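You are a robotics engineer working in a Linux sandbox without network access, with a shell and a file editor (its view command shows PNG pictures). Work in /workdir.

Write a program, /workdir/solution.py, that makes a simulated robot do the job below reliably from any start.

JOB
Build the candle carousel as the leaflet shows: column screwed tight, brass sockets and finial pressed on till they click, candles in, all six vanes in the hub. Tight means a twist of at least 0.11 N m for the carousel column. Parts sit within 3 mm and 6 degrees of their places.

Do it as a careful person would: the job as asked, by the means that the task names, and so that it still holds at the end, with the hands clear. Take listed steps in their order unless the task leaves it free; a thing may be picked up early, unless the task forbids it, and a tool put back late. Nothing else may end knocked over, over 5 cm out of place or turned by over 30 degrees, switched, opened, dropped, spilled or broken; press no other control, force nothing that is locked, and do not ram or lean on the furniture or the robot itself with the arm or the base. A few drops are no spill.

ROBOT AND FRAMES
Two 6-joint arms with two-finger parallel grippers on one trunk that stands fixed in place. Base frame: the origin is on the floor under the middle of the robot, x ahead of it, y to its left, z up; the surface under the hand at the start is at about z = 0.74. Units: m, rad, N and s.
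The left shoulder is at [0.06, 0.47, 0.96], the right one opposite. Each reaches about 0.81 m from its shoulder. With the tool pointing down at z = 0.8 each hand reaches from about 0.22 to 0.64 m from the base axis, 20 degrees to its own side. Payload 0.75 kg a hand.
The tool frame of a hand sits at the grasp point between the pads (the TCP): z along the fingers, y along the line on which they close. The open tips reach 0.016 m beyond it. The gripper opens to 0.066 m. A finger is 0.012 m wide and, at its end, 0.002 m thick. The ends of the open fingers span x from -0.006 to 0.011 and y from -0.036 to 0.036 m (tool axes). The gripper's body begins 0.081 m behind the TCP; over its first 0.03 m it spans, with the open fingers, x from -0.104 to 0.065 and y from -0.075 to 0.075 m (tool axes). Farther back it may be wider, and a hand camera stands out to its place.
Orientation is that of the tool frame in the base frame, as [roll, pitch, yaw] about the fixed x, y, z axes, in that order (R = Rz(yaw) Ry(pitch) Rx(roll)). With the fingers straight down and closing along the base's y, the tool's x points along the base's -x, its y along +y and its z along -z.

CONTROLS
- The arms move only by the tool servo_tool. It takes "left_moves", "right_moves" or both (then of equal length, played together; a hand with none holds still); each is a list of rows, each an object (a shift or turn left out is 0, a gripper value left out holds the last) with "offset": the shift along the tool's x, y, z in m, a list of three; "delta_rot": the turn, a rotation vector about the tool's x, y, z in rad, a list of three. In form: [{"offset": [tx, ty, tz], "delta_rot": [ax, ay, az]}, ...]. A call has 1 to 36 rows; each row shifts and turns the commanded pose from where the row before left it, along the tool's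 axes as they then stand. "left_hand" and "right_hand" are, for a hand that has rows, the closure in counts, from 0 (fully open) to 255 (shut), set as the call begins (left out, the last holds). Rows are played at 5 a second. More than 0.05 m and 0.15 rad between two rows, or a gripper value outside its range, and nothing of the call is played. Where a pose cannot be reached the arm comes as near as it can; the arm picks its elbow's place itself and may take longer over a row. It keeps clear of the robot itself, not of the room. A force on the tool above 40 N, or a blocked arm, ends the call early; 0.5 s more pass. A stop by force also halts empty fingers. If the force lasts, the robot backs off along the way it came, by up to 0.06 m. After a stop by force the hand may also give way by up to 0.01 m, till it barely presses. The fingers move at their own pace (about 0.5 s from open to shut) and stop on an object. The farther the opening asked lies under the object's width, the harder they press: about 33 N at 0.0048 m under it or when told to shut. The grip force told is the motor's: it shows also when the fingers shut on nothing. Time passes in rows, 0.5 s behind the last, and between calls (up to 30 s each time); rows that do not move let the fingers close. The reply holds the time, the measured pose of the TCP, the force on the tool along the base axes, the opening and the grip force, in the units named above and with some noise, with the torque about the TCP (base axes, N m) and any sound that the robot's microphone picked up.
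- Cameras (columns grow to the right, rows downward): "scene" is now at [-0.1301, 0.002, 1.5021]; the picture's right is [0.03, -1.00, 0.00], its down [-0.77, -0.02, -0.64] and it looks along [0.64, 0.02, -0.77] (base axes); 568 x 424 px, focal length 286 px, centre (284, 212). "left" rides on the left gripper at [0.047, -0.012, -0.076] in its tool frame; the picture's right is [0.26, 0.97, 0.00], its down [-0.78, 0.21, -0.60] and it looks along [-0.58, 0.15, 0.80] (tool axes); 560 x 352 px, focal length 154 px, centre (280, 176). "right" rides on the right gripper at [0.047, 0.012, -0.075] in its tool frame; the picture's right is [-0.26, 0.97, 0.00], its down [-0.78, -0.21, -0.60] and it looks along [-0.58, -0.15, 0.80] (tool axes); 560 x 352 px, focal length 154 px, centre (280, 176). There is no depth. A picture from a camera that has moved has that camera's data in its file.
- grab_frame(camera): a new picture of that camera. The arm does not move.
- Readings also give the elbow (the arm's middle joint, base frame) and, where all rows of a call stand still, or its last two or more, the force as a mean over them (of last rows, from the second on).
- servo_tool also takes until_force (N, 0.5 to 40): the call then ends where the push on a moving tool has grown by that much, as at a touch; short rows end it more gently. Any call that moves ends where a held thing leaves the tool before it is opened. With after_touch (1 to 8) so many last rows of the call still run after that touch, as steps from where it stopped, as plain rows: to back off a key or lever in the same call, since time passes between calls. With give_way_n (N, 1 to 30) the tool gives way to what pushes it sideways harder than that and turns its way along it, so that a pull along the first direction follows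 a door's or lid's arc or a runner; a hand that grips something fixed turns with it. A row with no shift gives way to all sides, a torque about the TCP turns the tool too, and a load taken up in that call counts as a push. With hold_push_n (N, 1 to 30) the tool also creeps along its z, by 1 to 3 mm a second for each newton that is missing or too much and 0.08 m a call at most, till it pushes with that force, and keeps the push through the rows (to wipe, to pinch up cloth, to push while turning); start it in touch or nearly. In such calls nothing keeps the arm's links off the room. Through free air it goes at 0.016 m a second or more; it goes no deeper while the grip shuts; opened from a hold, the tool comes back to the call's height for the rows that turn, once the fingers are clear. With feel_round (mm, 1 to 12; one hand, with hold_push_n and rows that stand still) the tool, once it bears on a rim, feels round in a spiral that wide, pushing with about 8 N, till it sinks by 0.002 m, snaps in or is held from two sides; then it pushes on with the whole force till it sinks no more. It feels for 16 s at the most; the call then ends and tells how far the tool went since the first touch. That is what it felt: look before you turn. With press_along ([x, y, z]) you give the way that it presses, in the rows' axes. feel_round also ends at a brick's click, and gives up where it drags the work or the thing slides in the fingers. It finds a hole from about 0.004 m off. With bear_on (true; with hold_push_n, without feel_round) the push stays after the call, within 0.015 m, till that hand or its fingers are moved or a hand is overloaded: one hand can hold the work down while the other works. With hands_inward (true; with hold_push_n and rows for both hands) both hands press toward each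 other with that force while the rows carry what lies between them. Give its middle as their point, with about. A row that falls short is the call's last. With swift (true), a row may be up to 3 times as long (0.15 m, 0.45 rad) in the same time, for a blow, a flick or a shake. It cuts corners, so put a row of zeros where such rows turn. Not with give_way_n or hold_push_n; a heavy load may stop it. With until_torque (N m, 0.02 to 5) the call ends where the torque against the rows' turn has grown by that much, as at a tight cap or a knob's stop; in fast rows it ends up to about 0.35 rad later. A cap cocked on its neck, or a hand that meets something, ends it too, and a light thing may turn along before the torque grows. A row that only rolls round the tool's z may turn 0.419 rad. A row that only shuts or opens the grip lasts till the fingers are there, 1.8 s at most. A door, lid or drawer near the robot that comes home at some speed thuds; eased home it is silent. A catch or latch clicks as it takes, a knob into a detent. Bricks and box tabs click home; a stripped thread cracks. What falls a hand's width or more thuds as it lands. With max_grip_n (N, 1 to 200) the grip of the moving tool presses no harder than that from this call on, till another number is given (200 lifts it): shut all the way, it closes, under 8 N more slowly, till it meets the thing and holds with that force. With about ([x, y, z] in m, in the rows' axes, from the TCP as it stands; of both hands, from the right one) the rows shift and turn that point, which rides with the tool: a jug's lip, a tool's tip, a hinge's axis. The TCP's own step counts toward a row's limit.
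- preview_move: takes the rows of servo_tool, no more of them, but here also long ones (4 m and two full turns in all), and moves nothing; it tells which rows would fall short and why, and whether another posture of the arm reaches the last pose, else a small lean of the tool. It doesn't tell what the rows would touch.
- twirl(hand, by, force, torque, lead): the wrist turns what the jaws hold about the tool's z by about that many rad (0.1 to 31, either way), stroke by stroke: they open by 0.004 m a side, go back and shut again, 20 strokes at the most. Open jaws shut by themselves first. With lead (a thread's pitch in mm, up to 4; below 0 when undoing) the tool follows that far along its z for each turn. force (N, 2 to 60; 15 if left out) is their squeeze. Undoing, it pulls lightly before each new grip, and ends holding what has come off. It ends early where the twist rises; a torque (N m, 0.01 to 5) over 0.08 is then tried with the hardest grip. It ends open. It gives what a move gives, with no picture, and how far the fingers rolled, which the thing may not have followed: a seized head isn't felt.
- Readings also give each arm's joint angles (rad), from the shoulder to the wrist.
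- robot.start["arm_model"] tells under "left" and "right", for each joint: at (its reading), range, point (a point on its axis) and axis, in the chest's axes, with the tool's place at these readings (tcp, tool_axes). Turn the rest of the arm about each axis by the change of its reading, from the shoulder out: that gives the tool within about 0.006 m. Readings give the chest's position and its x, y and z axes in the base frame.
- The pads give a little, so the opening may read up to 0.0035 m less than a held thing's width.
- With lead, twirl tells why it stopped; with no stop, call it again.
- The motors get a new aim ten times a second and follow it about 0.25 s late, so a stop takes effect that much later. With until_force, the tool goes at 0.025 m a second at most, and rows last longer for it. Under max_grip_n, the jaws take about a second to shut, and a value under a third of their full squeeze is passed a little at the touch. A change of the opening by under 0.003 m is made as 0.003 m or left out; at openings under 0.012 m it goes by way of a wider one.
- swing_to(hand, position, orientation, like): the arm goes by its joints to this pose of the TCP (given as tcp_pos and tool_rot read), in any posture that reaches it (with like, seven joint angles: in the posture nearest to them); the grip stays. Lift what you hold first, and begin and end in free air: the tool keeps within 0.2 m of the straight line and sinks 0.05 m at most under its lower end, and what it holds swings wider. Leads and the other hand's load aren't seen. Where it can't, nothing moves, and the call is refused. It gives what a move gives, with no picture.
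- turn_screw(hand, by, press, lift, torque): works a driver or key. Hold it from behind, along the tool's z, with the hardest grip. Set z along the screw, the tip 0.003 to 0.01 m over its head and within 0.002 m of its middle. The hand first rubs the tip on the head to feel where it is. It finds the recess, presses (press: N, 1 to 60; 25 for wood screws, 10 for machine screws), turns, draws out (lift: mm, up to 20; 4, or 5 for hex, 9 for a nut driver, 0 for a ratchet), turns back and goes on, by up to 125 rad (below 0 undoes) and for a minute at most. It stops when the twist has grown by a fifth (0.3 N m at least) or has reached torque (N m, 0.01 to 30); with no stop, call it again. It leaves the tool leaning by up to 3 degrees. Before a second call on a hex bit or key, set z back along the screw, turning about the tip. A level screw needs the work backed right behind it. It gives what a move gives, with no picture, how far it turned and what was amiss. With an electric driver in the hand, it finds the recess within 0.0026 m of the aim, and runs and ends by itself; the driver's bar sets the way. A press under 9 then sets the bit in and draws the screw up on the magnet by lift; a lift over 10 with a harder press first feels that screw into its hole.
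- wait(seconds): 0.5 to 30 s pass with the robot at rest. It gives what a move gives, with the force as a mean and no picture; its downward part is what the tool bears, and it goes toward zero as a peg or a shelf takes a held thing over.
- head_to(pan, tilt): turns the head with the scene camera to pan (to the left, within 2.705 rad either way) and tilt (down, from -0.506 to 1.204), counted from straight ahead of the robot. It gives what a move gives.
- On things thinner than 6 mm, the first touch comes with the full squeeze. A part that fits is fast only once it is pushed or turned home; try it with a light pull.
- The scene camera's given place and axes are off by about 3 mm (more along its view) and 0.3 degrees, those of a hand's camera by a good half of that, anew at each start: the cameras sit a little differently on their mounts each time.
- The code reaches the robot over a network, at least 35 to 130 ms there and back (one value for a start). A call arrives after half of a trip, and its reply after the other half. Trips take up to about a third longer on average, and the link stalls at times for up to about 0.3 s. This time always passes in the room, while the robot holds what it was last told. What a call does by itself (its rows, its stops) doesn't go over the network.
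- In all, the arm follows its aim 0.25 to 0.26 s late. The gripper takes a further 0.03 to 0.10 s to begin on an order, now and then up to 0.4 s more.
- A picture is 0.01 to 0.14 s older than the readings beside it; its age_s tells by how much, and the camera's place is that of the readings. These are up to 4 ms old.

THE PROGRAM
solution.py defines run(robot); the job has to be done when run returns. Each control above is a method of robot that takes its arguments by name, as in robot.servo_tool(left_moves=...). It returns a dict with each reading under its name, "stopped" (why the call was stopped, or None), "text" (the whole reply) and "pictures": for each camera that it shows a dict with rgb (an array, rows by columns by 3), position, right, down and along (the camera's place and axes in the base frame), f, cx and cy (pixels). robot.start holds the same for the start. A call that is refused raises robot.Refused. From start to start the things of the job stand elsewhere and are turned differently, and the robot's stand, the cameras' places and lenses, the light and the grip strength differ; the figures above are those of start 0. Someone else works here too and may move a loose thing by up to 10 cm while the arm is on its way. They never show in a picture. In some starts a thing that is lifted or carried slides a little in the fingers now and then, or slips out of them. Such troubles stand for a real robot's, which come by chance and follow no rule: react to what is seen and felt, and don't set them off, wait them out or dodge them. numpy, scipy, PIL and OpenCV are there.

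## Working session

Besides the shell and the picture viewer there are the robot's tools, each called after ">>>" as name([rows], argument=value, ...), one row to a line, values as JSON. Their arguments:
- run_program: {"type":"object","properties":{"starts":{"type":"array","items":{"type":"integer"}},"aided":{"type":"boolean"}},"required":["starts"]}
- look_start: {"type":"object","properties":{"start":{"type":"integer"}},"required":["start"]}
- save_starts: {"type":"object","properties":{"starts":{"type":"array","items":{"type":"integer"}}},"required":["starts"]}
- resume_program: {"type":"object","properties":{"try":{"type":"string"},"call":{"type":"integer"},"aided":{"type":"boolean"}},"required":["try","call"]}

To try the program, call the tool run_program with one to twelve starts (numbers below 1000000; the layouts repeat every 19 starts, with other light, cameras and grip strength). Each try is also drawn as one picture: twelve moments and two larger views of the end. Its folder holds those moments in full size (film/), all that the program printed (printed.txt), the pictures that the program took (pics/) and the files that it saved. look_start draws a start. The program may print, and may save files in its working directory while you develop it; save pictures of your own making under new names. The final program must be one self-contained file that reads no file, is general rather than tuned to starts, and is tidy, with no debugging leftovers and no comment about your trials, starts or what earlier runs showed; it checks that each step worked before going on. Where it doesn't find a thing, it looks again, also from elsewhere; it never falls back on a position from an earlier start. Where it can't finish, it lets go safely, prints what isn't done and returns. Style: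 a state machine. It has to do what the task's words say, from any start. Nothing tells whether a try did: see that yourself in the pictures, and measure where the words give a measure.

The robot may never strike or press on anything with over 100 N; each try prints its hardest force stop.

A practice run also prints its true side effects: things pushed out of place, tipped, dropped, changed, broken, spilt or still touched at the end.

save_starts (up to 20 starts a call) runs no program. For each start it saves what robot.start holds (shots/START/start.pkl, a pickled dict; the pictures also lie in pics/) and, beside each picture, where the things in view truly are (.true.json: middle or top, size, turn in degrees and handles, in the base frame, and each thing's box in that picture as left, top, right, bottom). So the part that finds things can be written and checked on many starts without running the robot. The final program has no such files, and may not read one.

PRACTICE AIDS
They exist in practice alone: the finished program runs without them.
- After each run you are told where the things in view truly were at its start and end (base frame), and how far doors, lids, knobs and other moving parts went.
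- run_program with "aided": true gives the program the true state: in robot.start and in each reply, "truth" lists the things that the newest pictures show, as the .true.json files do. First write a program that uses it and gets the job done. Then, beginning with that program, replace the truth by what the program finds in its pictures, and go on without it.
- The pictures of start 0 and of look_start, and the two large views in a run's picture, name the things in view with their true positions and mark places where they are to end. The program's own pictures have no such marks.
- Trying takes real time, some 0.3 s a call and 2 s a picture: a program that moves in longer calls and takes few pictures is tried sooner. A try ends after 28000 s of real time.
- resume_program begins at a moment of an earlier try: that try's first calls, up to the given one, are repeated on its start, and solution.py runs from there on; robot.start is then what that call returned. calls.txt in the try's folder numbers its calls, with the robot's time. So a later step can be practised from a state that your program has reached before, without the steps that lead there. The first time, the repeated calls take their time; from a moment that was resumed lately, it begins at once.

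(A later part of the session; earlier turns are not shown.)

```bash
cd /workdir/dev; cat m9_plan.py ma_bench.py hooks.py sol.sh mk.sh
```

```text
# ---------------------------------------------------------------- planning

class Handling:
    """How one kind of part is held, lifted and set down. Lengths are given in mm, angles in degrees.

    holds: (pose between the pads in the part's frame, width, cost for mounting)
    rests: (direction that points down, cost) for setting it down between two grips
    """

    def __init__(self, holds, depth, steepest, rise, rests=(), squeeze=200, room=14, pace=1.0):
        self.holds, self.depth, self.steepest, self.rests = holds, depth / 1000, steepest, rests
        self.rise, self.squeeze, self.room, self.pace = rise / 1000, squeeze, room / 1000, pace


def at(x, z, roll=0, yaw=0):
    return turn(2, np.radians(yaw)) @ shift(x / 1000, 0, z / 1000) @ turn(0, np.radians(roll))


def tipped(degrees):
    return np.array([np.sin(np.radians(degrees)), 0, -np.cos(np.radians(degrees))])


HANDLING = {
    'foot': Handling([(at(0, 25, yaw=yaw), 8, 0) for yaw in range(0, 90, 15)], 4, 50, 24, pace=0.25),
    'column': Handling([(at(0, 45), 22, 0), (at(0, 70), 22, 0.4), (at(0, 124), 18, 1.5)], 7, 90, 30,
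                       [(tipped(91.2), 0.5), (-EZ, 1.5)]),
    'socket': Handling([(at(0, 18), 19.7, 0), (at(0, 2.5), 18, np.inf)], 4, 10, 25,
                       [(-EZ, 0), (tipped(57.2), 0.5), (tipped(109.4), 0.5)]),
    'candle': Handling([(at(0, 34), 13, 0), (at(0, 50), 13, 0.3)], 5, 60, 30, [(-EZ, 0.5), (tipped(90), 1)], squeeze=15),
    'hub': Handling([(at(0, 12, yaw=90), 47.7, 0)], 4, 40, 55, [(-EZ, 0), (EX, 2)], room=18),
    'vane': Handling([(at(14, 5.5), 9.8, 0), (at(25, 5.5), 9.8, 0.7), (at(25, 5.75, roll=90), 11.5, 4)], 4, 45, 28,
                     [((0.17, 0.47, -0.87), 0), ((0, -0.6, -0.8), 0.5), ((0.12, 0.74, -0.66), 1), ((-0.11, 0.99, -0.07), 2),
                      ((0, -0.22, 0.98), 3), ((-0.1, 0.8, 0.6), 3)]),
    'finial': Handling([(at(0, 8), 15.2, 0)], 4, 10, 40, [(-EZ, 0), (tipped(90), 1)]),
}


class Grips:
    """The tool poses for holding one kind of part, by class and by spin about the part's axis.
    The class stays the same while the part is held; the spin is free, as the part looks the same."""

    def __init__(self, gripper, kind):
        shape, handling = SHAPES[kind], HANDLING[kind]
        pitches = range(0, 181, 15) if shape.order != 1 else range(-170, 181, 10)
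        pads, rows = shift(handling.depth * EZ - Gripper.TIP), []
        for (hold, width, cost), pitch, side in itertools.product(handling.holds, pitches, (0, 1)):
            G = hold @ hand_pose(np.zeros(3), 0, np.radians(pitch), np.pi * side) @ pads
            local = apply(inv(G), shape.skin)
            if gripper.body(local).min() > 0.005 and gripper.finger_gap(local, width / 1000 + 0.003).min() > 0:
                steepness = abs(pitch) / handling.steepest
                rows.append((G, width / 1000, cost + 0.1 * side + steepness ** 2 if steepness <= 1 else np.inf))
        poses, self.widths, self.mounting = map(np.array, zip(*rows))
        spins = shape.order or 24
        self.poses = turn(2, 2 * np.pi * np.arange(spins) / spins) @ poses[:, None]
        self.openings = np.minimum(self.widths + handling.room, Gripper.WIDEST)
        self.outlines = np.array([np.vstack([finger[:4] for finger in gripper.fingers(opening)] + [gripper.bulk])
                                  for opening in self.openings])


class Leg:
    """One carry: a hand takes a part with a grip and brings it to a pose, which may be its goal."""

    def __init__(self, hand, grip, width, opening, target, final, cost):
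        self.hand, self.grip, self.width, self.opening = hand, grip, width, opening
        self.target, self.final, self.cost = target, final, cost


class Planner:
    """Finds the cheapest chain of carries that brings a part to a goal, setting it down twice at most."""

    BACK, EXTRA_LEG = 0.04, 2.5

    def __init__(self, rig, gripper, rng):
        self.chains, self.rng = [rig.chain[hand] for hand in HANDS], rng
        self.grips = {kind: Grips(gripper, kind) for kind in HANDLING}

    def stops(self, kind, tools):
        """The poses that must be in reach with these: themselves, backed off, and lifted."""
        return np.array([tools, tools @ shift(0, 0, -self.BACK), shift(0, 0, HANDLING[kind].rise) @ tools])

    def reach_costs(self, kind, poses, mat):
        """How awkward each grip is for each hand, with the part at each pose."""
        grips = self.grips[kind]
        costs = np.full((len(poses), 2) + grips.poses.shape[:2], np.inf, np.float32)
        p, c, s = np.nonzero(np.einsum('pi,csi->pcs', poses[:, 2, :3], grips.poses[..., :3, 2]) < 0.1)
        tools = poses[p] @ grips.poses[c, s]
        clear = np.concatenate([heights(mat, apply(tools[k:k + 9000], grips.outlines[c[k:k + 9000]])).min(1) > 0
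                                for k in range(0, len(tools) + 1, 9000)])
        p, c, s, tools = p[clear], c[clear], s[clear], tools[clear]
        slant = 0.6 * (np.arccos(-tools[:, 2, 2].clip(-1, 1)) / 0.8) ** 2 + 2 * tools[:, 2, 1] ** 2
        for k, chain in enumerate(self.chains):
            costs[p, k, c, s] = strain(chain, chain.inverse(self.stops(kind, tools))).mean(0) + slant
        return costs

    def crowding(self, kind, space, chain, tool, width, opening):
        """The cost of the little room that the hand has on its way to and from a grip."""
        gap = np.inf
        for size, tools in ((opening, tool @ shift(0, 0, np.linspace(0, -self.BACK, 4))),
                            (width, shift(0, 0, np.array([0, 0.5, 1]) * HANDLING[kind].rise) @ tool)):
            for gap in itertools.accumulate(space.gaps(chain, chain.inverse(tools), size), min, initial=gap):
                if gap < 0.0009:
                    return np.inf
        return (0.0015 / gap) ** 2

    def resting_places(self, kind, space, most=700):
        """Poses on the mat with room around them, and their costs."""
        shape, handling = SHAPES[kind], HANDLING[kind]
        downs, costs = map(np.array, zip(*handling.rests))
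        n = 12 * most
        choice = self.rng.integers(len(downs), size=n)
        poses = turn(2, self.rng.uniform(-np.pi, np.pi, n)) @ laid(unit(downs))[choice]
        spots = self.rng.uniform(-1, 1, (n, 2)) * MAT_HALF - apply(poses, shape.middle)[:, :2]
        poses = shift(*spots.T, -(poses[:, 2, :3] @ shape.corners.T).min(1)) @ poses
        outline = apply(poses, shape.skin[::len(shape.skin) // 25])[..., :2]
        gaps = cKDTree(apply(inv(space.mat), space.points)[:, :2]).query(outline, distance_upper_bound=0.08)[0].min(1)
        keep = np.flatnonzero((gaps > 0.018) & np.all(abs(outline) < MAT_HALF, (1, 2)))[:most]
        return space.mat @ poses[keep], costs[choice[keep]] + 0.02 / gaps[keep]

    def plan(self, thing, goal, here, there=None, favour=None):
        """The first carry toward a goal, or None. Given the room as it is going to be (`there`),
        the part is only set aside, to where it can be taken from then."""
        kind, T = thing.kind, thing.T
        if not thing.shape.order:
            T = T @ turn(2, np.arctan2(T[2, 1], T[2, 0]))
        poses, extra = np.array([T, goal]), np.zeros(0)
        costs = self.reach_costs(kind, poses, here.mat)
        if favour is not None:
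            costs[0] -= favour((T @ self.grips[kind].poses)[..., :3, :3])
        checked = set()
        steps, cost = (None, np.inf) if there else self.cheapest(kind, poses, costs, extra, checked, here, here)
        if cost > self.EXTRA_LEG + 1.5 and HANDLING[kind].rests and np.isfinite(costs[0]).any():
            places, extra = self.resting_places(kind, there or here)
            poses, costs = np.vstack([poses, places]), np.vstack([costs, self.reach_costs(kind, places, here.mat)])
            steps, cost = self.cheapest(kind, poses, costs, extra + self.EXTRA_LEG, checked, here, there or here)
        if steps is None:
            return None
        grips, ((_, k, c, s), (p, _, _, spin)) = self.grips[kind], steps[:2]
        self.steps = steps, poses, costs  #dev
        grip = inv(thing.T) @ T @ grips.poses[c, s]
        return Leg(HANDS[k], grip, grips.widths[c], grips.openings[c], poses[p] @ grips.poses[c, spin] @ inv(grip), p == 1, cost)

    def cheapest(self, kind, poses, costs, extra, checked, here, there):
        """Steps (pose, hand, class, spin) from pose 0 to pose 1. Room is checked only for steps that look best."""
        grips, best = self.grips[kind], costs.min(-1)
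        for _ in range(3000):
            holding, lying = [best[1] + grips.mounting], [np.full(len(extra), np.inf)]
            for _ in range(2):
                lying.append((best[2:] + holding[-1]).min((1, 2)) + extra)
                via = (best[2:] + lying[-1][:, None, None]).min(0, initial=np.inf)
                holding.append(np.minimum(holding[0], via))
            if there is not here:
                holding[2] = via
            cost = np.min(best[0] + holding[2])
            if not np.isfinite(cost):
                break
            steps, p = [], 0
            for level in (2, 1, 0):
                k, c = np.unravel_index(np.argmin(best[p] + holding[level]), best[p].shape)
                direct = grips.mounting[c] if level < 2 or there is here else np.inf
                after = int(np.argmin(best[:, k, c] + np.r_[np.inf, direct, lying[level]]))
                steps += [(n, k, c, costs[n, k, c].argmin()) for n in (p, after)]
                p = after
                if p == 1:
                    break
            due = sorted(set(steps) - checked)
            if not due:
                return steps, cost
            for p, k, c, s in due:
                checked.add((p, k, c, s))
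                costs[p, k, c, s] += self.crowding(kind, there if p else here, self.chains[k], poses[p] @ grips.poses[c, s],
                                                   grips.widths[c], grips.openings[c])
                best[p, k, c] = costs[p, k, c].min()
                if not np.isfinite(costs[p, k, c, s]):
                    break
        return None, np.inf

    def target(self, kind, arm, leg, space, targets, costs=0.0):
        """The best of some poses for the part as the hand now holds it, or None."""
        tools = targets @ inv(arm.load[1])
        costs = costs + strain(arm.chain, arm.chain.inverse(self.stops(kind, tools))).mean(0) + 2 * tools[:, 2, 2] + 2
        best, least = None, np.inf
        for k in np.argsort(costs)[:60]:
            if costs[k] < least:
                cost = costs[k] + self.crowding(kind, space, arm.chain, tools[k], leg.width, leg.opening)
                best, least = (targets[k], cost) if cost < least else (best, least)
        return best

# ------------------------------------------------------ the things in view

FAMILIES = (('hub',), ('candle',), ('vane',), ('column',), ('socket', 'finial'))
UPRIGHT = (0.004, 0.004, 0.001, 0.003, 0.003, 0.1)


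class Bench:
    """What is known of the things on the table, and the looking that keeps it so."""

    def __init__(self, body, rng):
        self.body, self.rng, self.palette = body, rng, Palette()
        self.mat, self.fixtures, self.loose = None, [], []
        self.parts = carousel(np.eye(4))
        self.foot, self.built = self.parts[0], self.parts[:1]

    def things(self, without=None):
        return [thing for thing in self.fixtures + self.built + self.loose if thing is not without]

    def space(self, without=None):
        return Space(self.body.gripper, self.mat, self.things(without))

    def around(self, thing):
        """The shapes and poses of the other things near one."""
        return [(other.shape, other.T) for other in self.things(thing)
                if other.shape.depth_outside(apply(inv(other.T), thing.middle)) < thing.shape.radius + 0.1]

    def missing(self):
        """The kinds of the parts whose whereabouts are not known."""
        kinds = collections.Counter(part.kind for part in self.parts)
        kinds.subtract(thing.kind for thing in self.built + self.loose)
        return list(kinds.elements())

    def look_over(self, space, centre, half, count):
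        """Pictures by both hands of a stretch of the table, given in the mat's frame."""
        low, high = np.maximum(centre - half, (-0.21, -0.48)), np.minimum(centre + half, (0.26, 0.58))
        spots = box(*(np.arange(a, b + 0.001, 0.03) for a, b in zip(low, high)), (0,))
        views = []
        for arm in sorted(self.body.arms.values(), key=lambda arm: arm is not self.body.busy):
            own = spots[spots[:, 1] * arm.chain.side < 0.12]
            if len(own) > 0.3 * len(spots):
                postures = lookouts(arm, space, apply(self.mat.T, own), count, self.rng, self.mat.T[2, 3] + 0.12)
                views += self.body.look_from(arm, postures, space)
        return views

    def survey(self):
        """Find the mat, calibrate the arms on pictures of it, and find what stands and lies there."""
        body, level = self.body, TABLE_HEIGHT + MAT_THICKNESS
        scene = View('scene', body.robot.grab_frame(camera='scene')['pictures']['scene'])
        fit = find_level(self.palette, [scene], SHAPES['mat'], shift(0.48, 0, level), (0.2, 0.35), 0.2, self.rng)
        mat = self.mat = Thing('mat', fit.T)
        pixels = np.stack(np.meshgrid(*map(np.arange, scene.near.shape[::-1])), -1)
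        scene.near[apply(inv(mat.T), scene.on_level(pixels, TABLE_HEIGHT))[..., 0] < -0.23] = 0
        racks = Thing('racks', np.eye(4), mat)
        self.fixtures = [racks, Thing('other kit', np.eye(4), mat), Thing('trunk', np.eye(4))]
        likely = [Thing('leaflet', shift(0.16, y, -MAT_THICKNESS), mat) for y in (-0.15, 0.15)] \
            + [Thing('candle', T, mat) for T in RACK_PLACES['candle']]
        views = self.look_over(Space(body.gripper, mat, self.fixtures + likely), np.zeros(2), 1.0, 14)
        body.rig.calibrate([scene] + views)
        mat.place = levelled(refine(mat.shape, mat.T, views, reach=(12, 9, 7, 5, 4, 3, 2), spread=(0.02, 0.05)).T, level)
        self.palette.balance([scene] + views, mat)
        self.find_foot(views)
        polish(body.rig, [scene] + views, [[mat, racks], [self.foot]])
        for arm in body.arms.values():
            arm.goal = arm.q
        guess = mat.T @ shift(0.23, 0, -MAT_THICKNESS)
        fit = find_level(self.palette, [scene] + views, SHAPES['leaflet'], guess, (0.1, 0.35), 0.3, self.rng)
        self.fixtures.append(Thing('leaflet', fit.T))
        self.search(views, np.zeros(2), 1.0)

    def find_foot(self, views):
        fit = find_level(self.palette, views, self.foot.shape, self.mat.T, (0.2, 0.35), 0, self.rng)
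        T = turn_to_pins(self.palette, views, fit.T)
        self.foot.place = levelled(alike(T, self.foot.T, 4), self.mat.T[2, 3])

    def searcher(self, views, centre, half, without=None):
        low, high = np.maximum(centre - half, (-0.24, -0.6)), np.minimum(centre + half, (0.29, 0.58))
        corners = apply(self.mat.T, box(*zip(low, high), (-0.009, 0.045)))
        return Search(self.palette, views, self.mat, self.things(without), corners.min(0), corners.max(0), self.rng)

    def search(self, views, centre, half):
        """Look for the missing parts within a stretch of the table."""
        search = self.searcher(views, centre, half)
        for family in FAMILIES:
            kinds = [kind for kind in self.missing() if kind in family]
            if kinds:
                seeds = [(kinds[0], self.mat.T @ T) for T in RACK_PLACES.get(kinds[0], ())]
                fits = search.find(kinds, seeds)
                self.loose += [Thing(fit.kind, fit.T) for fit in fits]
                log('found', [(fit.kind, round(fit.worth, 2)) for fit in fits], 'of', len(kinds))  #dev

    def seek(self, place, half, count):
        """Take new pictures around a place, and look in them for the missing parts."""
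        centre = apply(inv(self.mat.T), place)[:2]
        self.search(self.look_over(self.space(), centre, half, count), centre, half + 0.05)

    def refit(self, thing, views):
        """Bring a loose part's pose up to date from close pictures; false if they do not show it there."""
        if thing is self.foot:
            return self.refit_built(thing, views)
        search = self.searcher(views, apply(inv(self.mat.T), thing.middle)[:2], thing.shape.radius + 0.035, thing)
        fits = [search.fit(thing.kind, thing.T[None], ())]
        if fits[0].worth < 1.3 or thing.shape.radius < 0.03:
            fits += [search.fit(thing.kind, search.guesses(thing.shape, cells, [1000, 700, 500, 500]))
                     for cells in itertools.islice(search.leads(thing.shape), 1)]
        fit = max(fits, key=lambda fit: fit.worth + 0.02 * (fit is fits[0]))
        log('refit', thing.kind, [round(f.worth, 2) for f in fits], change(thing.T, fit.T, thing.shape))  #dev
        note('refit', views, [(thing.shape, fit.T)])  #dev
        if fit.worth > 0.9:
            thing.place = alike(fit.T, thing.T, thing.shape.order)
        return fit.worth > 0.9

    def fit_built(self, part, views, arm=None, reach=(5, 4, 3, 2, 1.5, 1.2), spread=UPRIGHT):
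        """A fit for a part of the carousel where it should be, in pictures that a held part may partly hide."""
        for view in views:
            view.hiders = [(arm.load[0], view.tool @ arm.load[1])] if arm and arm.load else []
        return refine(part.shape, part.T, views, self.around(part), reach=reach, spread=spread)

    def refit_built(self, part, views, arm=None):
        """Bring the carousel's pose up to date from close pictures of one of its parts."""
        fit = self.fit_built(part, views, arm)
        log('built', part.kind, round(fit.score, 2), round(fit.seen), change(part.T, fit.T, part.shape))  #dev
        note('built', views, [(part.shape, fit.T)])  #dev
        if fit.score < 0.35:
            return False
        if part is self.foot:
            self.foot.place = fit.T
        else:
            self.foot.place = shift(fit.T[:3, 3] - part.T[:3, 3]) @ self.foot.T
        if part.kind == 'hub':
            part.place = alike(part.place, inv(part.host.T) @ fit.T, 0)
        return True

    def refind_carousel(self):
        """Look for the carousel anew, with the turn of its foot and of its hub."""
        views = self.look_over(self.space(), apply(inv(self.mat.T), self.foot.T[:3, 3])[:2], 0.16, 5)
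        self.find_foot(views)
        self.refit_built(self.foot, views)
        for hub in (part for part in self.built if part.kind == 'hub'):
            vanes = [(part.shape, part.place) for part in self.built if part.host is hub]
            fits = [refine(hub.shape, hub.T @ turn(2, a), views, riders=vanes, reach=(4, 3, 2, 1.5), spread=UPRIGHT)
                    for a in np.arange(0, 2 * np.pi if vanes else np.pi / 3, 0.15)]
            hub.place = alike(hub.place, inv(hub.host.T) @ max(fits, key=lambda fit: fit.score).T, 0)
"""dev hooks, injected into lib"""
import pickle, time, os, sys, io
import numpy as np, cv2
import lib
from lib import *
from sheet import sheet
exec(open('/workdir/dev/rec.py').read().replace("if extra: print(","if extra: log("))
class G: robot=None; f=None; t0=time.time(); quiet=False; stop=None; pics=True; echo=False
def log(*a):
    if G.f is None: G.f=open('log.txt','a')
    line=f"{getattr(G.robot,'n',0)} "+' '.join(str(x) for x in a).replace('np.float64','').replace('  ',' ').replace('[ ','[')
    G.f.write(line+'\n'); G.f.flush()
    if G.echo: print(line)
def change(A,B,shape):
    if not shape.order: B=alike(B,A,0)
    return f"d{mm(B[:3,3]-A[:3,3])} r{deg(rotvec(B@inv(A)))}"
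def draw(view,items,scale=3,centre=None,size=60):
    c=view.project(apply(items[0][1],items[0][0].middle) if centre is None else centre)[0]
    M=np.array([[scale,0,scale*(size-c[0])],[0,scale,scale*(size-c[1])]],float)
    im=cv2.warpAffine(view.rgb,M,(int(2*size*scale),)*2,flags=cv2.INTER_CUBIC)
    for k,(sh,T) in list(enumerate(items))[::-1]:
        X,px,*_=seen_edges(sh,T,view,[],most=200)
        for p in px@M[:,:2].T+M[:,2]: cv2.circle(im,tuple(np.rint(p*16).astype(int)),8,[(0,255,255),(255,0,255),(0,255,0),(80,80,255)][k%4],-1,cv2.LINE_AA,4)
    return im
def note(tag,views,items):
    if not G.pics or not views: return
    os.makedirs('n',exist_ok=True); ims=[]
    for v in views[:4]:
        sh,T=items[0]; c=apply(T,sh.middle); size=float(np.clip(1.25*sh.radius*v.f/max(norm(c-v.eye),.03),40,170)); ims.append(draw(v,items,150/size,c,size))
    sheet(ims,4 if len(ims)>3 else len(ims),f"n/{G.robot.n:04d}_{tag}.jpg")
def describe(B):
    if not B.leg: return 'NONE'
    steps,poses,costs=B.planner.steps; g=B.planner.grips[B.part.kind]; o=[]
    for p,k,c,s in steps:
        W=poses[p]@g.poses[c,s]
        o.append(f"{'LR'[k]}{deg(angle_between(W[:3,2],-EZ)):.0f}"+('' if p==1 else f"@{mm(apply(inv(B.bench.mat.T),poses[p][:3,3])[:2]).round().astype(int)}t{deg(angle_between(poses[p][:3,2],EZ)):.0f}")+f"({costs[p,k,c,s]:.1f})")
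    return f"{B.leg.cost:.1f} w{mm(B.leg.width)} "+' '.join(o)
class Pk(pickle.Pickler):
    def persistent_id(s,o):
        if isinstance(o,Shape): return ('shape',[k for k,v in SHAPES.items() if v is o][0])
        if o is G.robot and o is not None: return ('robot',)
        if isinstance(o,Gripper): return ('gripper',)
        if isinstance(o,Planner): return ('planner',)
def dump(B,state,path):
    keep=[(a.depths,) for a in B.body.arms.values()]
    for a in B.body.arms.values(): a.depths={}
    for v in getattr(B,'views',[]): v.cache={}
    with open(path,'wb') as f: Pk(f).dump((B,state,G.robot.n))
    for a,k in zip(B.body.arms.values(),keep): a.depths=k[0]
def restore(path,robot):
    g=Gripper()
    class Un(pickle.Unpickler):
        def persistent_load(s,i): return SHAPES[i[1]] if i[0]=='shape' else {'robot':robot,'gripper':g,'planner':None}[i[0]]
    B,state,n=Un(open(path,'rb')).load(); [a.__dict__.setdefault('pace',1.0) for a in B.body.arms.values()]; B.planner=Planner(B.body.rig,g,B.rng)
    if robot is not None: robot.n=n
    G.robot=robot
    return B,state
def checkpoint(B,state):
    name=state.__name__; log('==',name,B.part.kind if B.part else '',f'{time.time()-G.t0:.0f}s')
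    if name in('choose','mount','screw','inspect','recover') and G.pics: os.makedirs('s',exist_ok=True); dump(B,name,f's/{G.robot.n:04d}_{name}.pkl')
    if G.stop and G.stop(B,name): raise Stop()
class Stop(Exception): pass
def truth(thing):
    L=[t for t in getattr(G.robot,'truth',None) or [] if thing.kind in t['name'].split()[-1]]
    if not L: return ''
    t=min(L,key=lambda t:norm(np.array(t['centre'])-thing.middle))
    return f"TRUE d{mm(np.array(t['centre'])-thing.middle)} tilt {t['tilt']}"
for k in ('truth','log','note','change','describe','checkpoint','mm','deg'): setattr(lib,k,globals()[k])
def start(robot,path=None,stop=None):
    G.robot=robot=Recorder(robot,1 if path else 0); G.stop=stop
    try:
        if path: B,state=restore('/workdir/runs/'+path,robot); B.run(getattr(B,state))
        else: Builder(robot).run()
    except Stop: print('stopped at',robot.n)
    print('calls',robot.n,f'{time.time()-G.t0:.0f}s cpu {time.process_time():.0f}s')
#!/bin/bash
# sol.sh [checkpoint|-] [max troubles] [stop expr]: installs a dev solution with a frozen copy of the library
cd /workdir/dev; ./mk.sh; python3 -c "import lib" || exit 1
P=None; [ -n "$1" ] && [ "$1" != "-" ] && P="'$1'"
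cat > /workdir/solution.py <<EOT
import sys; sys.path.insert(0,'/workdir/dev')
from hooks import *
count=[0]
def stop(B,name):
    count[0]+=name in('recover','seek')
    return count[0]>${2:-3} or (${3:-False})
def run(robot): start(robot,$P,stop)
EOT
#!/bin/bash
# builds lib.py from the parts
cd /workdir/dev; cat m[0-9]_*.py m[a-j]_*.py 2>/dev/null > lib.py; true
```

```bash
cd /workdir/dev; cat m3_shape.py; cat t_hit.py v.py rp.py rec.py
```

```text
# ------------------------------------------------------------------ shapes

def ring(radius, z, count=32, centre=(0.0, 0.0), phase=0.0):
    a = phase + 2 * np.pi * np.arange(count) / count
    return np.c_[centre[0] + radius * np.cos(a), centre[1] + radius * np.sin(a), np.full(count, float(z))]


def lathe(*profile, **options):
    """Corners of a convex turned piece, from (radius, z) pairs."""
    return np.vstack([ring(r, z, **options) for r, z in profile])


def box(xs, ys, zs):
    return np.array(list(itertools.product(xs, ys, zs)), float)


def planes_of(corners):
    equations = ConvexHull(corners).equations
    return equations[np.unique(equations.round(5) + 0.0, axis=0, return_index=True)[1]]


def ray_spans(planes, eye, rays):
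    """Where the rays eye + t * ray enter and leave a convex piece."""
    room = -(planes[:, :3] @ eye + planes[:, 3])
    rate = rays @ planes[:, :3].T
    t = room / np.where(abs(rate) < 1e-12, 1e-12, rate)
    return np.where(rate < -1e-12, t, -np.inf).max(-1), np.where(rate >= -1e-12, t, np.inf).min(-1)


class Field:
    """Signed distance to a set of convex pieces (m), tabulated out to a reach."""

    def __init__(self, pieces, step, reach):
        corners = np.vstack(pieces)
        self.low, self.step = corners.min(0) - reach, step
        solid = np.zeros(np.ceil((np.ptp(corners, axis=0) + 2 * reach) / step).astype(int) + 1, bool)
        for piece in pieces:
            block = tuple(slice(int(a), int(b) + 2) for a, b in zip(*(np.array([piece.min(0), piece.max(0)]) - self.low) / step))
            cells = np.moveaxis(np.mgrid[block], 0, -1) * step + self.low
            inside = np.ones(cells.shape[:-1], bool)
            for plane in planes_of(piece):
                inside &= cells @ plane[:3] + plane[3] < 0.45 * step
            solid[block] |= inside
        table = ndimage.distance_transform_edt(~solid) - np.maximum(ndimage.distance_transform_edt(solid) - 1, 0)
        self.table = np.minimum(table * step, reach).astype(np.float32)

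    def __call__(self, points):
        index = [np.clip(((points[..., k] - self.low[k]) / self.step + 0.5).astype(np.int32), 0, n - 1)
                 for k, n in enumerate(self.table.shape)]
        return self.table[tuple(index)]


def skin(pieces, spacing):
    """Points spread over the surfaces of convex pieces."""
    points = []
    for piece in pieces:
        for a, b, c in piece[ConvexHull(piece).simplices]:
            n = int(max(norm(b - a), norm(c - a), norm(c - b)) / spacing * 1.5) + 1
            i, j = np.nonzero(np.add.outer(np.arange(n + 1), np.arange(n + 1)) <= n)
            points.append(a + np.outer(i / n, b - a) + np.outer(j / n, c - a))
    points = np.vstack(list(pieces) + points)
    return points[np.unique(np.rint(points / spacing), axis=0, return_index=True)[1]]


class Shape:
    """Convex pieces (material, corners in mm) and the rims of holes, sampled along their edges.
    It looks the same at `order` turns about its z axis; at every turn if that is 0."""

    def __init__(self, pieces, rims=(), spacing=1.5, order=0):
        self.order = order
        self.pieces = [np.asarray(corners) / 1000 for _, corners in pieces]
        self.materials = [material for material, _ in pieces]
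        self.planes = [planes_of(p) for p in self.pieces]
        self.corners = np.vstack(self.pieces)
        self.middle = (self.corners.min(0) + self.corners.max(0)) / 2
        self.radius = norm(self.corners - self.middle).max()
        edges = []
        for k, piece in enumerate(self.pieces):
            hull = ConvexHull(piece)
            for i, j in zip(*np.nonzero(hull.neighbors > np.arange(len(hull.neighbors))[:, None])):
                n1, n2 = hull.equations[i, :3], hull.equations[hull.neighbors[i, j], :3]
                if n1 @ n2 < 0.99995:
                    edges.append((*piece[np.delete(hull.simplices[i], j)], n1, n2, k))
        for loop, normal in rims:
            loop = np.asarray(loop) / 1000
            edges += [(a, b, normal, normal, -1) for a, b in zip(loop, np.roll(loop, -1, 0))]
        rows, due = [], 0.5
        for a, b, n1, n2, k in edges:
            due += norm(b - a) * 1000 / spacing
            count, due = int(due), due % 1
            rows += [(*(a + (b - a) * (i + 0.5) / count), *unit(b - a), *n1, *n2, k) for i in range(count)]
        rows = np.array(rows)
        self.points, self.tangents, self.n1, self.n2 = np.split(rows[:, :12], 4, axis=1)
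        self.owner = rows[:, 12].astype(int)
        self.crease = (np.sum(self.n1 * self.n2, 1) < 0.8) | (self.owner < 0)
        self.margin = 0.002 * spacing
        self.skin = skin(self.pieces, self.margin)

    def probes(self):
        """Points just inside and just outside the edges, their materials and their signed weights."""
        out, names = unit(self.n1 + self.n2), np.array(self.materials)[self.owner]
        outside = self.points + 1.3 * self.margin * out
        fit = (self.owner >= 0) & names.astype(bool) & (self.depth_outside(outside) > 0.6 * self.margin)
        groups = [np.flatnonzero(fit & (names == name)) for name in sorted(set(names[fit]))]
        shares, count = np.sqrt([len(group) for group in groups]), 70 if self.radius < 0.1 else 300
        keep = np.concatenate([np.random.default_rng(0).choice(group, int(count * share / shares.sum()))
                               for group, share in zip(groups, shares)])
        return (np.vstack([(self.points - 0.7 * self.margin * out)[keep], outside[keep]]), np.tile(names[keep], 2),
                np.repeat([1, -1], len(keep)) / len(keep))

    def rests(self):
        """The directions (shape's frame) that can point down while it lies still on a level top."""
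        planes, centre = planes_of(self.corners), np.argwhere(self.field.table <= 0).mean(0) * self.field.step + self.field.low
        feet = centre - planes[:, :3] * (planes @ np.r_[centre, 1])[:, None]
        return planes[(feet @ planes[:, :3].T + planes[:, 3]).max(1) < 1e-6, :3]

    def field(self):
        return Field(self.pieces, max(0.001, self.radius / 50), 0.03)

    def outline(self, eye):
        """Edge samples seen from the eye (shape's frame): indices, outward ways, outer or not."""
        sight = eye - self.points
        front1, front2 = np.sum(self.n1 * sight, 1) > 0, np.sum(self.n2 * sight, 1) > 0
        index = np.flatnonzero((front1 != front2) | (self.crease & front1))
        outer = (front1 != front2)[index]
        out = unit(np.cross(self.tangents[index], sight[index]))
        out *= np.where(np.sum(out * (self.n1 + self.n2)[index], 1) < 0, -1, 1)[:, None]
        rays = self.points[index] + 1e-4 * out - eye
        slack = 4e-4 / norm(rays)
        seen = np.ones(len(index), bool)
        for k, planes in enumerate(self.planes):
            enter, leave = ray_spans(planes, eye, rays)
            hit = (enter < leave) & (leave > 0) & (self.owner[index] != k)
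            seen &= ~(hit & (enter < 1 - slack))
            outer &= ~hit
        return index[seen], out[seen], outer[seen]

    def hides(self, T, eye, points):
        """Which base-frame points this shape at T hides from the eye."""
        back = inv(T)
        eye = apply(back, eye)
        rays = apply(back, points) - eye
        along = np.clip((rays @ (self.middle - eye)) / np.sum(rays * rays, -1), 0, 1)
        near = np.flatnonzero(norm(eye + rays * along[:, None] - self.middle) < self.radius)
        hidden = np.zeros(len(rays), bool)
        for planes in self.planes if len(near) else ():
            enter, leave = ray_spans(planes, eye, rays[near])
            hidden[near] |= (enter < leave) & (leave > 0) & (enter < 1 - 6e-4 / norm(rays[near]))
        return hidden

    def depth_outside(self, points):
        """About how far points (shape's frame) lie outside it; below zero inside."""
        return np.min([(points @ p[:, :3].T + p[:, 3]).max(-1) for p in self.planes], 0)


# ------------------------------------------------------------ edge fitting

COLOUR_AXES = np.array([[0.3, 0.4, 0.3], [1.3, -1.3, 0.0], [0.6, 0.6, -1.2]], np.float32)


def smoothed(view, blur):
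    if blur not in view.cache:
        view.cache[blur] = cv2.GaussianBlur(view.rgb.astype(np.float32) @ COLOUR_AXES.T, (0, 0), blur)
    return view.cache[blur]


def seen_edges(shape, T, view, others=(), most=160):
    """The shape's visible edge samples: places, pixels, pixel normals, weights and outer flags."""
    index, out, outer = shape.outline(apply(inv(T), view.eye))
    keep = np.unique(np.linspace(0, len(index) - 1, min(most, len(index))).astype(int))
    index, out, outer = index[keep], out[keep], outer[keep]
    X = apply(T, shape.points[index])
    pixel, depth = view.project(X)
    along = view.project(X + 1e-4 * shape.tangents[index] @ T[:3, :3].T)[0] - pixel
    normal = unit(along[:, ::-1] * [1, -1])
    outward = view.project(X + 1e-4 * out @ T[:3, :3].T)[0] - pixel
    normal *= np.where(np.sum(normal * outward, 1) < 0, -1, 1)[:, None]
    good = view.sees(pixel, depth)
    for other, where in [*others, *view.hiders]:
        good &= ~other.hides(where, view.eye, X)
    weight = np.minimum(1, norm(along) * depth / (1e-4 * view.f)) * np.where(outer | (shape.owner[index] < 0), 1, 0.4)
    return X[good], pixel[good], normal[good], weight[good], outer[good]


def edge_strength(before, after):
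    """Colour step between two samples, for the brightness there."""
    return norm(after - before) / (25 + 0.25 * (before[..., 0] + after[..., 0]))


def nearest_edges(view, pixel, normal, reach):
    """For each sample, the offset along its normal to the likeliest edge, and that edge's worth."""
    steps = np.arange(-np.ceil(2 * reach) - 3, np.ceil(2 * reach) + 3.5) / 2
    side = normal[:, None, ::-1] * [0.7, -0.7]
    line = pixel[:, None] + steps[:, None] * normal[:, None]
    image = smoothed(view, 0.6)
    profile = (sample(image, line + side) + sample(image, line - side)) / 2
    slope = norm(profile[:, 3:] - profile[:, :-3])
    strength = edge_strength(profile[:, :-3], profile[:, 3:])[:, 1:-1]
    left, middle, right = slope[:, :-2], slope[:, 1:-1], slope[:, 2:]
    offset = steps[2:-3] + 0.25 + 0.25 * (left - right) / np.minimum(left - 2 * middle + right, -1e-6)
    worth = np.where((middle >= left) & (middle > right), strength ** 2 / (strength ** 2 + 0.22 ** 2), 0)
    best = np.arange(len(pixel)), (worth * np.exp(-(offset / reach) ** 2)).argmax(1)
    return np.clip(offset[best], -reach, reach), worth[best]


class Fit:
    """A pose with how well the pictures bear it out (0 to 1) and how much of it was seen."""

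    def __init__(self, T, score, seen, information):
        self.T, self.score, self.seen, self.information = T, score, seen, information


def edge_terms(parts, centre, view, others, width):
    """Normal equations for shifting and turning (shape, pose) parts about a centre onto a view's
    edges, and how much of their outline matches out of how much."""
    H, b, match = np.zeros((6, 6)), np.zeros(6), np.zeros(2)
    for k, (shape, T) in enumerate(parts):
        X, pixel, normal, weight, _ = seen_edges(shape, T, view, list(others) + parts[:k] + parts[k + 1:])
        if len(X) < 4:
            continue
        offset, worth = nearest_edges(view, pixel, normal, width)
        depth = (X - view.eye) @ view.T[:3, 2]
        slope = (pixel - view.centre) / view.f
        push = (np.c_[normal, -np.sum(normal * slope, 1)] * (view.f / depth)[:, None]) @ view.T[:3, :3].T
        J = np.c_[push, np.cross(X - centre, push)]
        weight = weight * min(1.0, np.ptp(pixel, axis=0).sum() * 2.0 / len(X))
        w = weight * worth / (1 + (offset / (0.45 * width)) ** 2) / (0.8 * width) ** 2
        H += (J.T * w) @ J
        b += J.T @ (w * offset)
        match += np.sum(weight * worth * np.exp(-(offset / 0.9) ** 2)), weight.sum()
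    return H, b, match


def refine(shape, T, views, others=(), riders=(), reach=(4, 3, 2, 1.5, 1.2), spread=(0.01, 0.2)):
    """Pull a shape, with its riders (shape, place), onto the pictures' edges. It moves about its
    middle; `spread` (m and rad, one figure each or one for each base axis) holds it to the first guess."""
    first, stiffness = T, np.diag(np.repeat(spread, 6 // len(spread)) ** -2.0)
    for step, width in enumerate(tuple(reach) + (reach[-1],)):
        centre, parts = apply(T, shape.middle), [(shape, T)] + [(rider, T @ place) for rider, place in riders]
        H, b, (hit, total) = map(sum, zip(*(edge_terms(parts, centre, view, others, width) for view in views)))
        if step == len(reach):
            return Fit(T, hit / (total + 1e-6), total, H)
        away = np.r_[centre - apply(first, shape.middle), rotvec(T @ inv(first))]
        move = np.linalg.solve(H + stiffness, b - stiffness @ away)
        T = shift(move[:3]) @ turned(T, move[3:], centre)


def polish(rig, views, bodies):
    """Calibrate further on the edges of level bodies: things that lie at a known height."""
    first, prior = rig.errors(), 0.15 * rig.information + np.diag(rig.SPREAD ** -2)
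    stiffness = np.diag(np.array([0.05, 0.05, 0.0003, 0.0003, 0.0003, 0.2]) ** -2)
    heights = [body[0].T[2, 3] for body in bodies]
    for width in (10, 8, 6, 5, 4, 3, 2.5, 2, 1.5, 1.5, 1.2, 1.2):
        shifts, turns = rig.rates(views)
        H, b, terms = prior.copy(), prior @ (first - rig.errors()), []
        for body, height in zip(bodies, heights):
            T = body[0].T
            own, mixed = stiffness.copy(), np.zeros((6, len(first)))
            pull = stiffness @ np.r_[0, 0, height - T[2, 3], arc(T[:3, 2], EZ)]
            for view, d_eye, d_turn in zip(views, shifts, turns):
                Hv, bv, _ = edge_terms([(thing.shape, thing.T) for thing in body], T[:3, 3], view, (), width)
                D = -np.c_[d_eye + np.cross(d_turn, T[:3, 3] - view.eye), d_turn].T
                own, mixed, pull = own + Hv, mixed + Hv @ D, pull + bv
                H, b = H + D.T @ Hv @ D, b + D.T @ bv
            terms.append(np.linalg.solve(own, np.c_[pull, mixed]))
            H, b = H - mixed.T @ terms[-1][:, 1:], b - mixed.T @ terms[-1][:, 0]
        change = np.linalg.solve(H, b)
        rig.adopt(rig.errors() + change, views)
        for body, term in zip(bodies, terms):
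            move = term[:, 0] - term[:, 1:] @ change
            body[0].place = shift(move[:3]) @ turned(body[0].T, move[3:])
import rp,glob,sys
from hooks import *
for run,n0,n1 in (('032_start2',591,599),('032_start3',439,447),('032_start5',594,601),('032_start10',652,657)):
    C=rp.calls(run)
    p=sorted(f for f in glob.glob(f'/workdir/runs/{run}/s/*mount.pkl') if int(f.split('/')[-1][:4])<n0)[-1]
    class Un(pickle.Unpickler):
        def persistent_load(s,i): return SHAPES[i[1]] if i[0]=='shape' else None
    B=Un(open(p,'rb')).load()[0]; arm=B.arm; col=B.bench.parts[1].T
    for n in range(n0+1,n1):
        arm.note(C[n][2]); T=arm.T
        P=apply(inv(T)@col,[[0,0,.1805],[0,0,.139]])
        print(run[4:],n,'tip-seat',mm(apply(T@arm.load[1],np.zeros(3))-B.slot.T[:3,3]),'needle',mm(P[0]),'washer',mm(P[1]),'F',(arm.force@T[:3,:3]).round(0),'M',(np.array(C[n][2]['right_wrist_torque'])@T[:3,:3]).round(2))
import sys,cv2,glob,numpy as np
run=sys.argv[1]; rows=[]
for a in sys.argv[2:]:
    for f in sorted(glob.glob(f'/workdir/runs/{run}/n/{int(a):04d}_*.jpg')):
        im=cv2.imread(f)
        for k in range(im.shape[1]//299):
            t=cv2.resize(im[:,k*(im.shape[1]//(im.shape[1]//299)):][:,:300],(300,300)); cv2.rectangle(t,(0,0),(130,20),(0,0,0),-1); cv2.putText(t,f.split('/')[-1][:-4],(2,15),0,.5,(0,255,255),1); rows.append(t)
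rows+=[rows[0]*0]*(-len(rows)%4); cv2.imwrite('/workdir/v/a.png',np.vstack([np.hstack(rows[i:i+4]) for i in range(0,len(rows),4)]))
"""dev: load recorded calls"""
import pickle, cv2, numpy as np
def calls(run):
    out=[]
    with open(f'/workdir/runs/{run}/calls.pkl','rb') as f:
        while True:
            try: n,k,r=pickle.load(f)
            except EOFError: break
            if isinstance(r,dict):
                for p in r.get('pictures',{}).values():
                    if p['rgb'].ndim<3: p['rgb']=cv2.imdecode(p['rgb'],cv2.IMREAD_COLOR)
            out.append((n,k,r))
    return out

import pickle, time, os, sys
np.set_printoptions(suppress=True, precision=4, linewidth=190)
class Recorder:
    """dev only: counts and logs calls"""
    def __init__(s, robot, n=0):
        s.robot, s.start, s.n, s.Refused = robot, robot.start, n, robot.Refused
        s.f = open('calls.pkl', 'ab'); s.last = robot.start; s.truth = None
        if not n: pickle.dump(('start', {}, robot.start), s.f)
    def __getattr__(s, name):
        def call(**k):
            s.n += 1
            try: r = getattr(s.robot, name)(**k)
            except s.Refused as e:
                print('REFUSED', s.n, name, e); pickle.dump((name, k, e.args), s.f); raise
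            if r.get('truth'): s.truth = r['truth']
            light = dict(r); light['pictures'] = {c: {**p, 'rgb': cv2.imencode('.png', np.ascontiguousarray(p['rgb']), [cv2.IMWRITE_PNG_COMPRESSION, 1])[1]} for c, p in r.get('pictures', {}).items()}
            pickle.dump((name, k, light), s.f); s.f.flush()
            if 'left_tcp_pos' in r:
                s.last = r
                extra = [l for l in r['text'].split('\n') if l and not l.startswith(('left', 'right', 'chest', 'head', 't:'))]
                if extra: print(f'   [{s.n} {name} t={r["t"]}]', ' | '.join(extra))
            return r
        return call
def mm(v): return np.round(np.asarray(v) * 1000, 1)
def deg(v): return np.round(np.degrees(v), 1)
```

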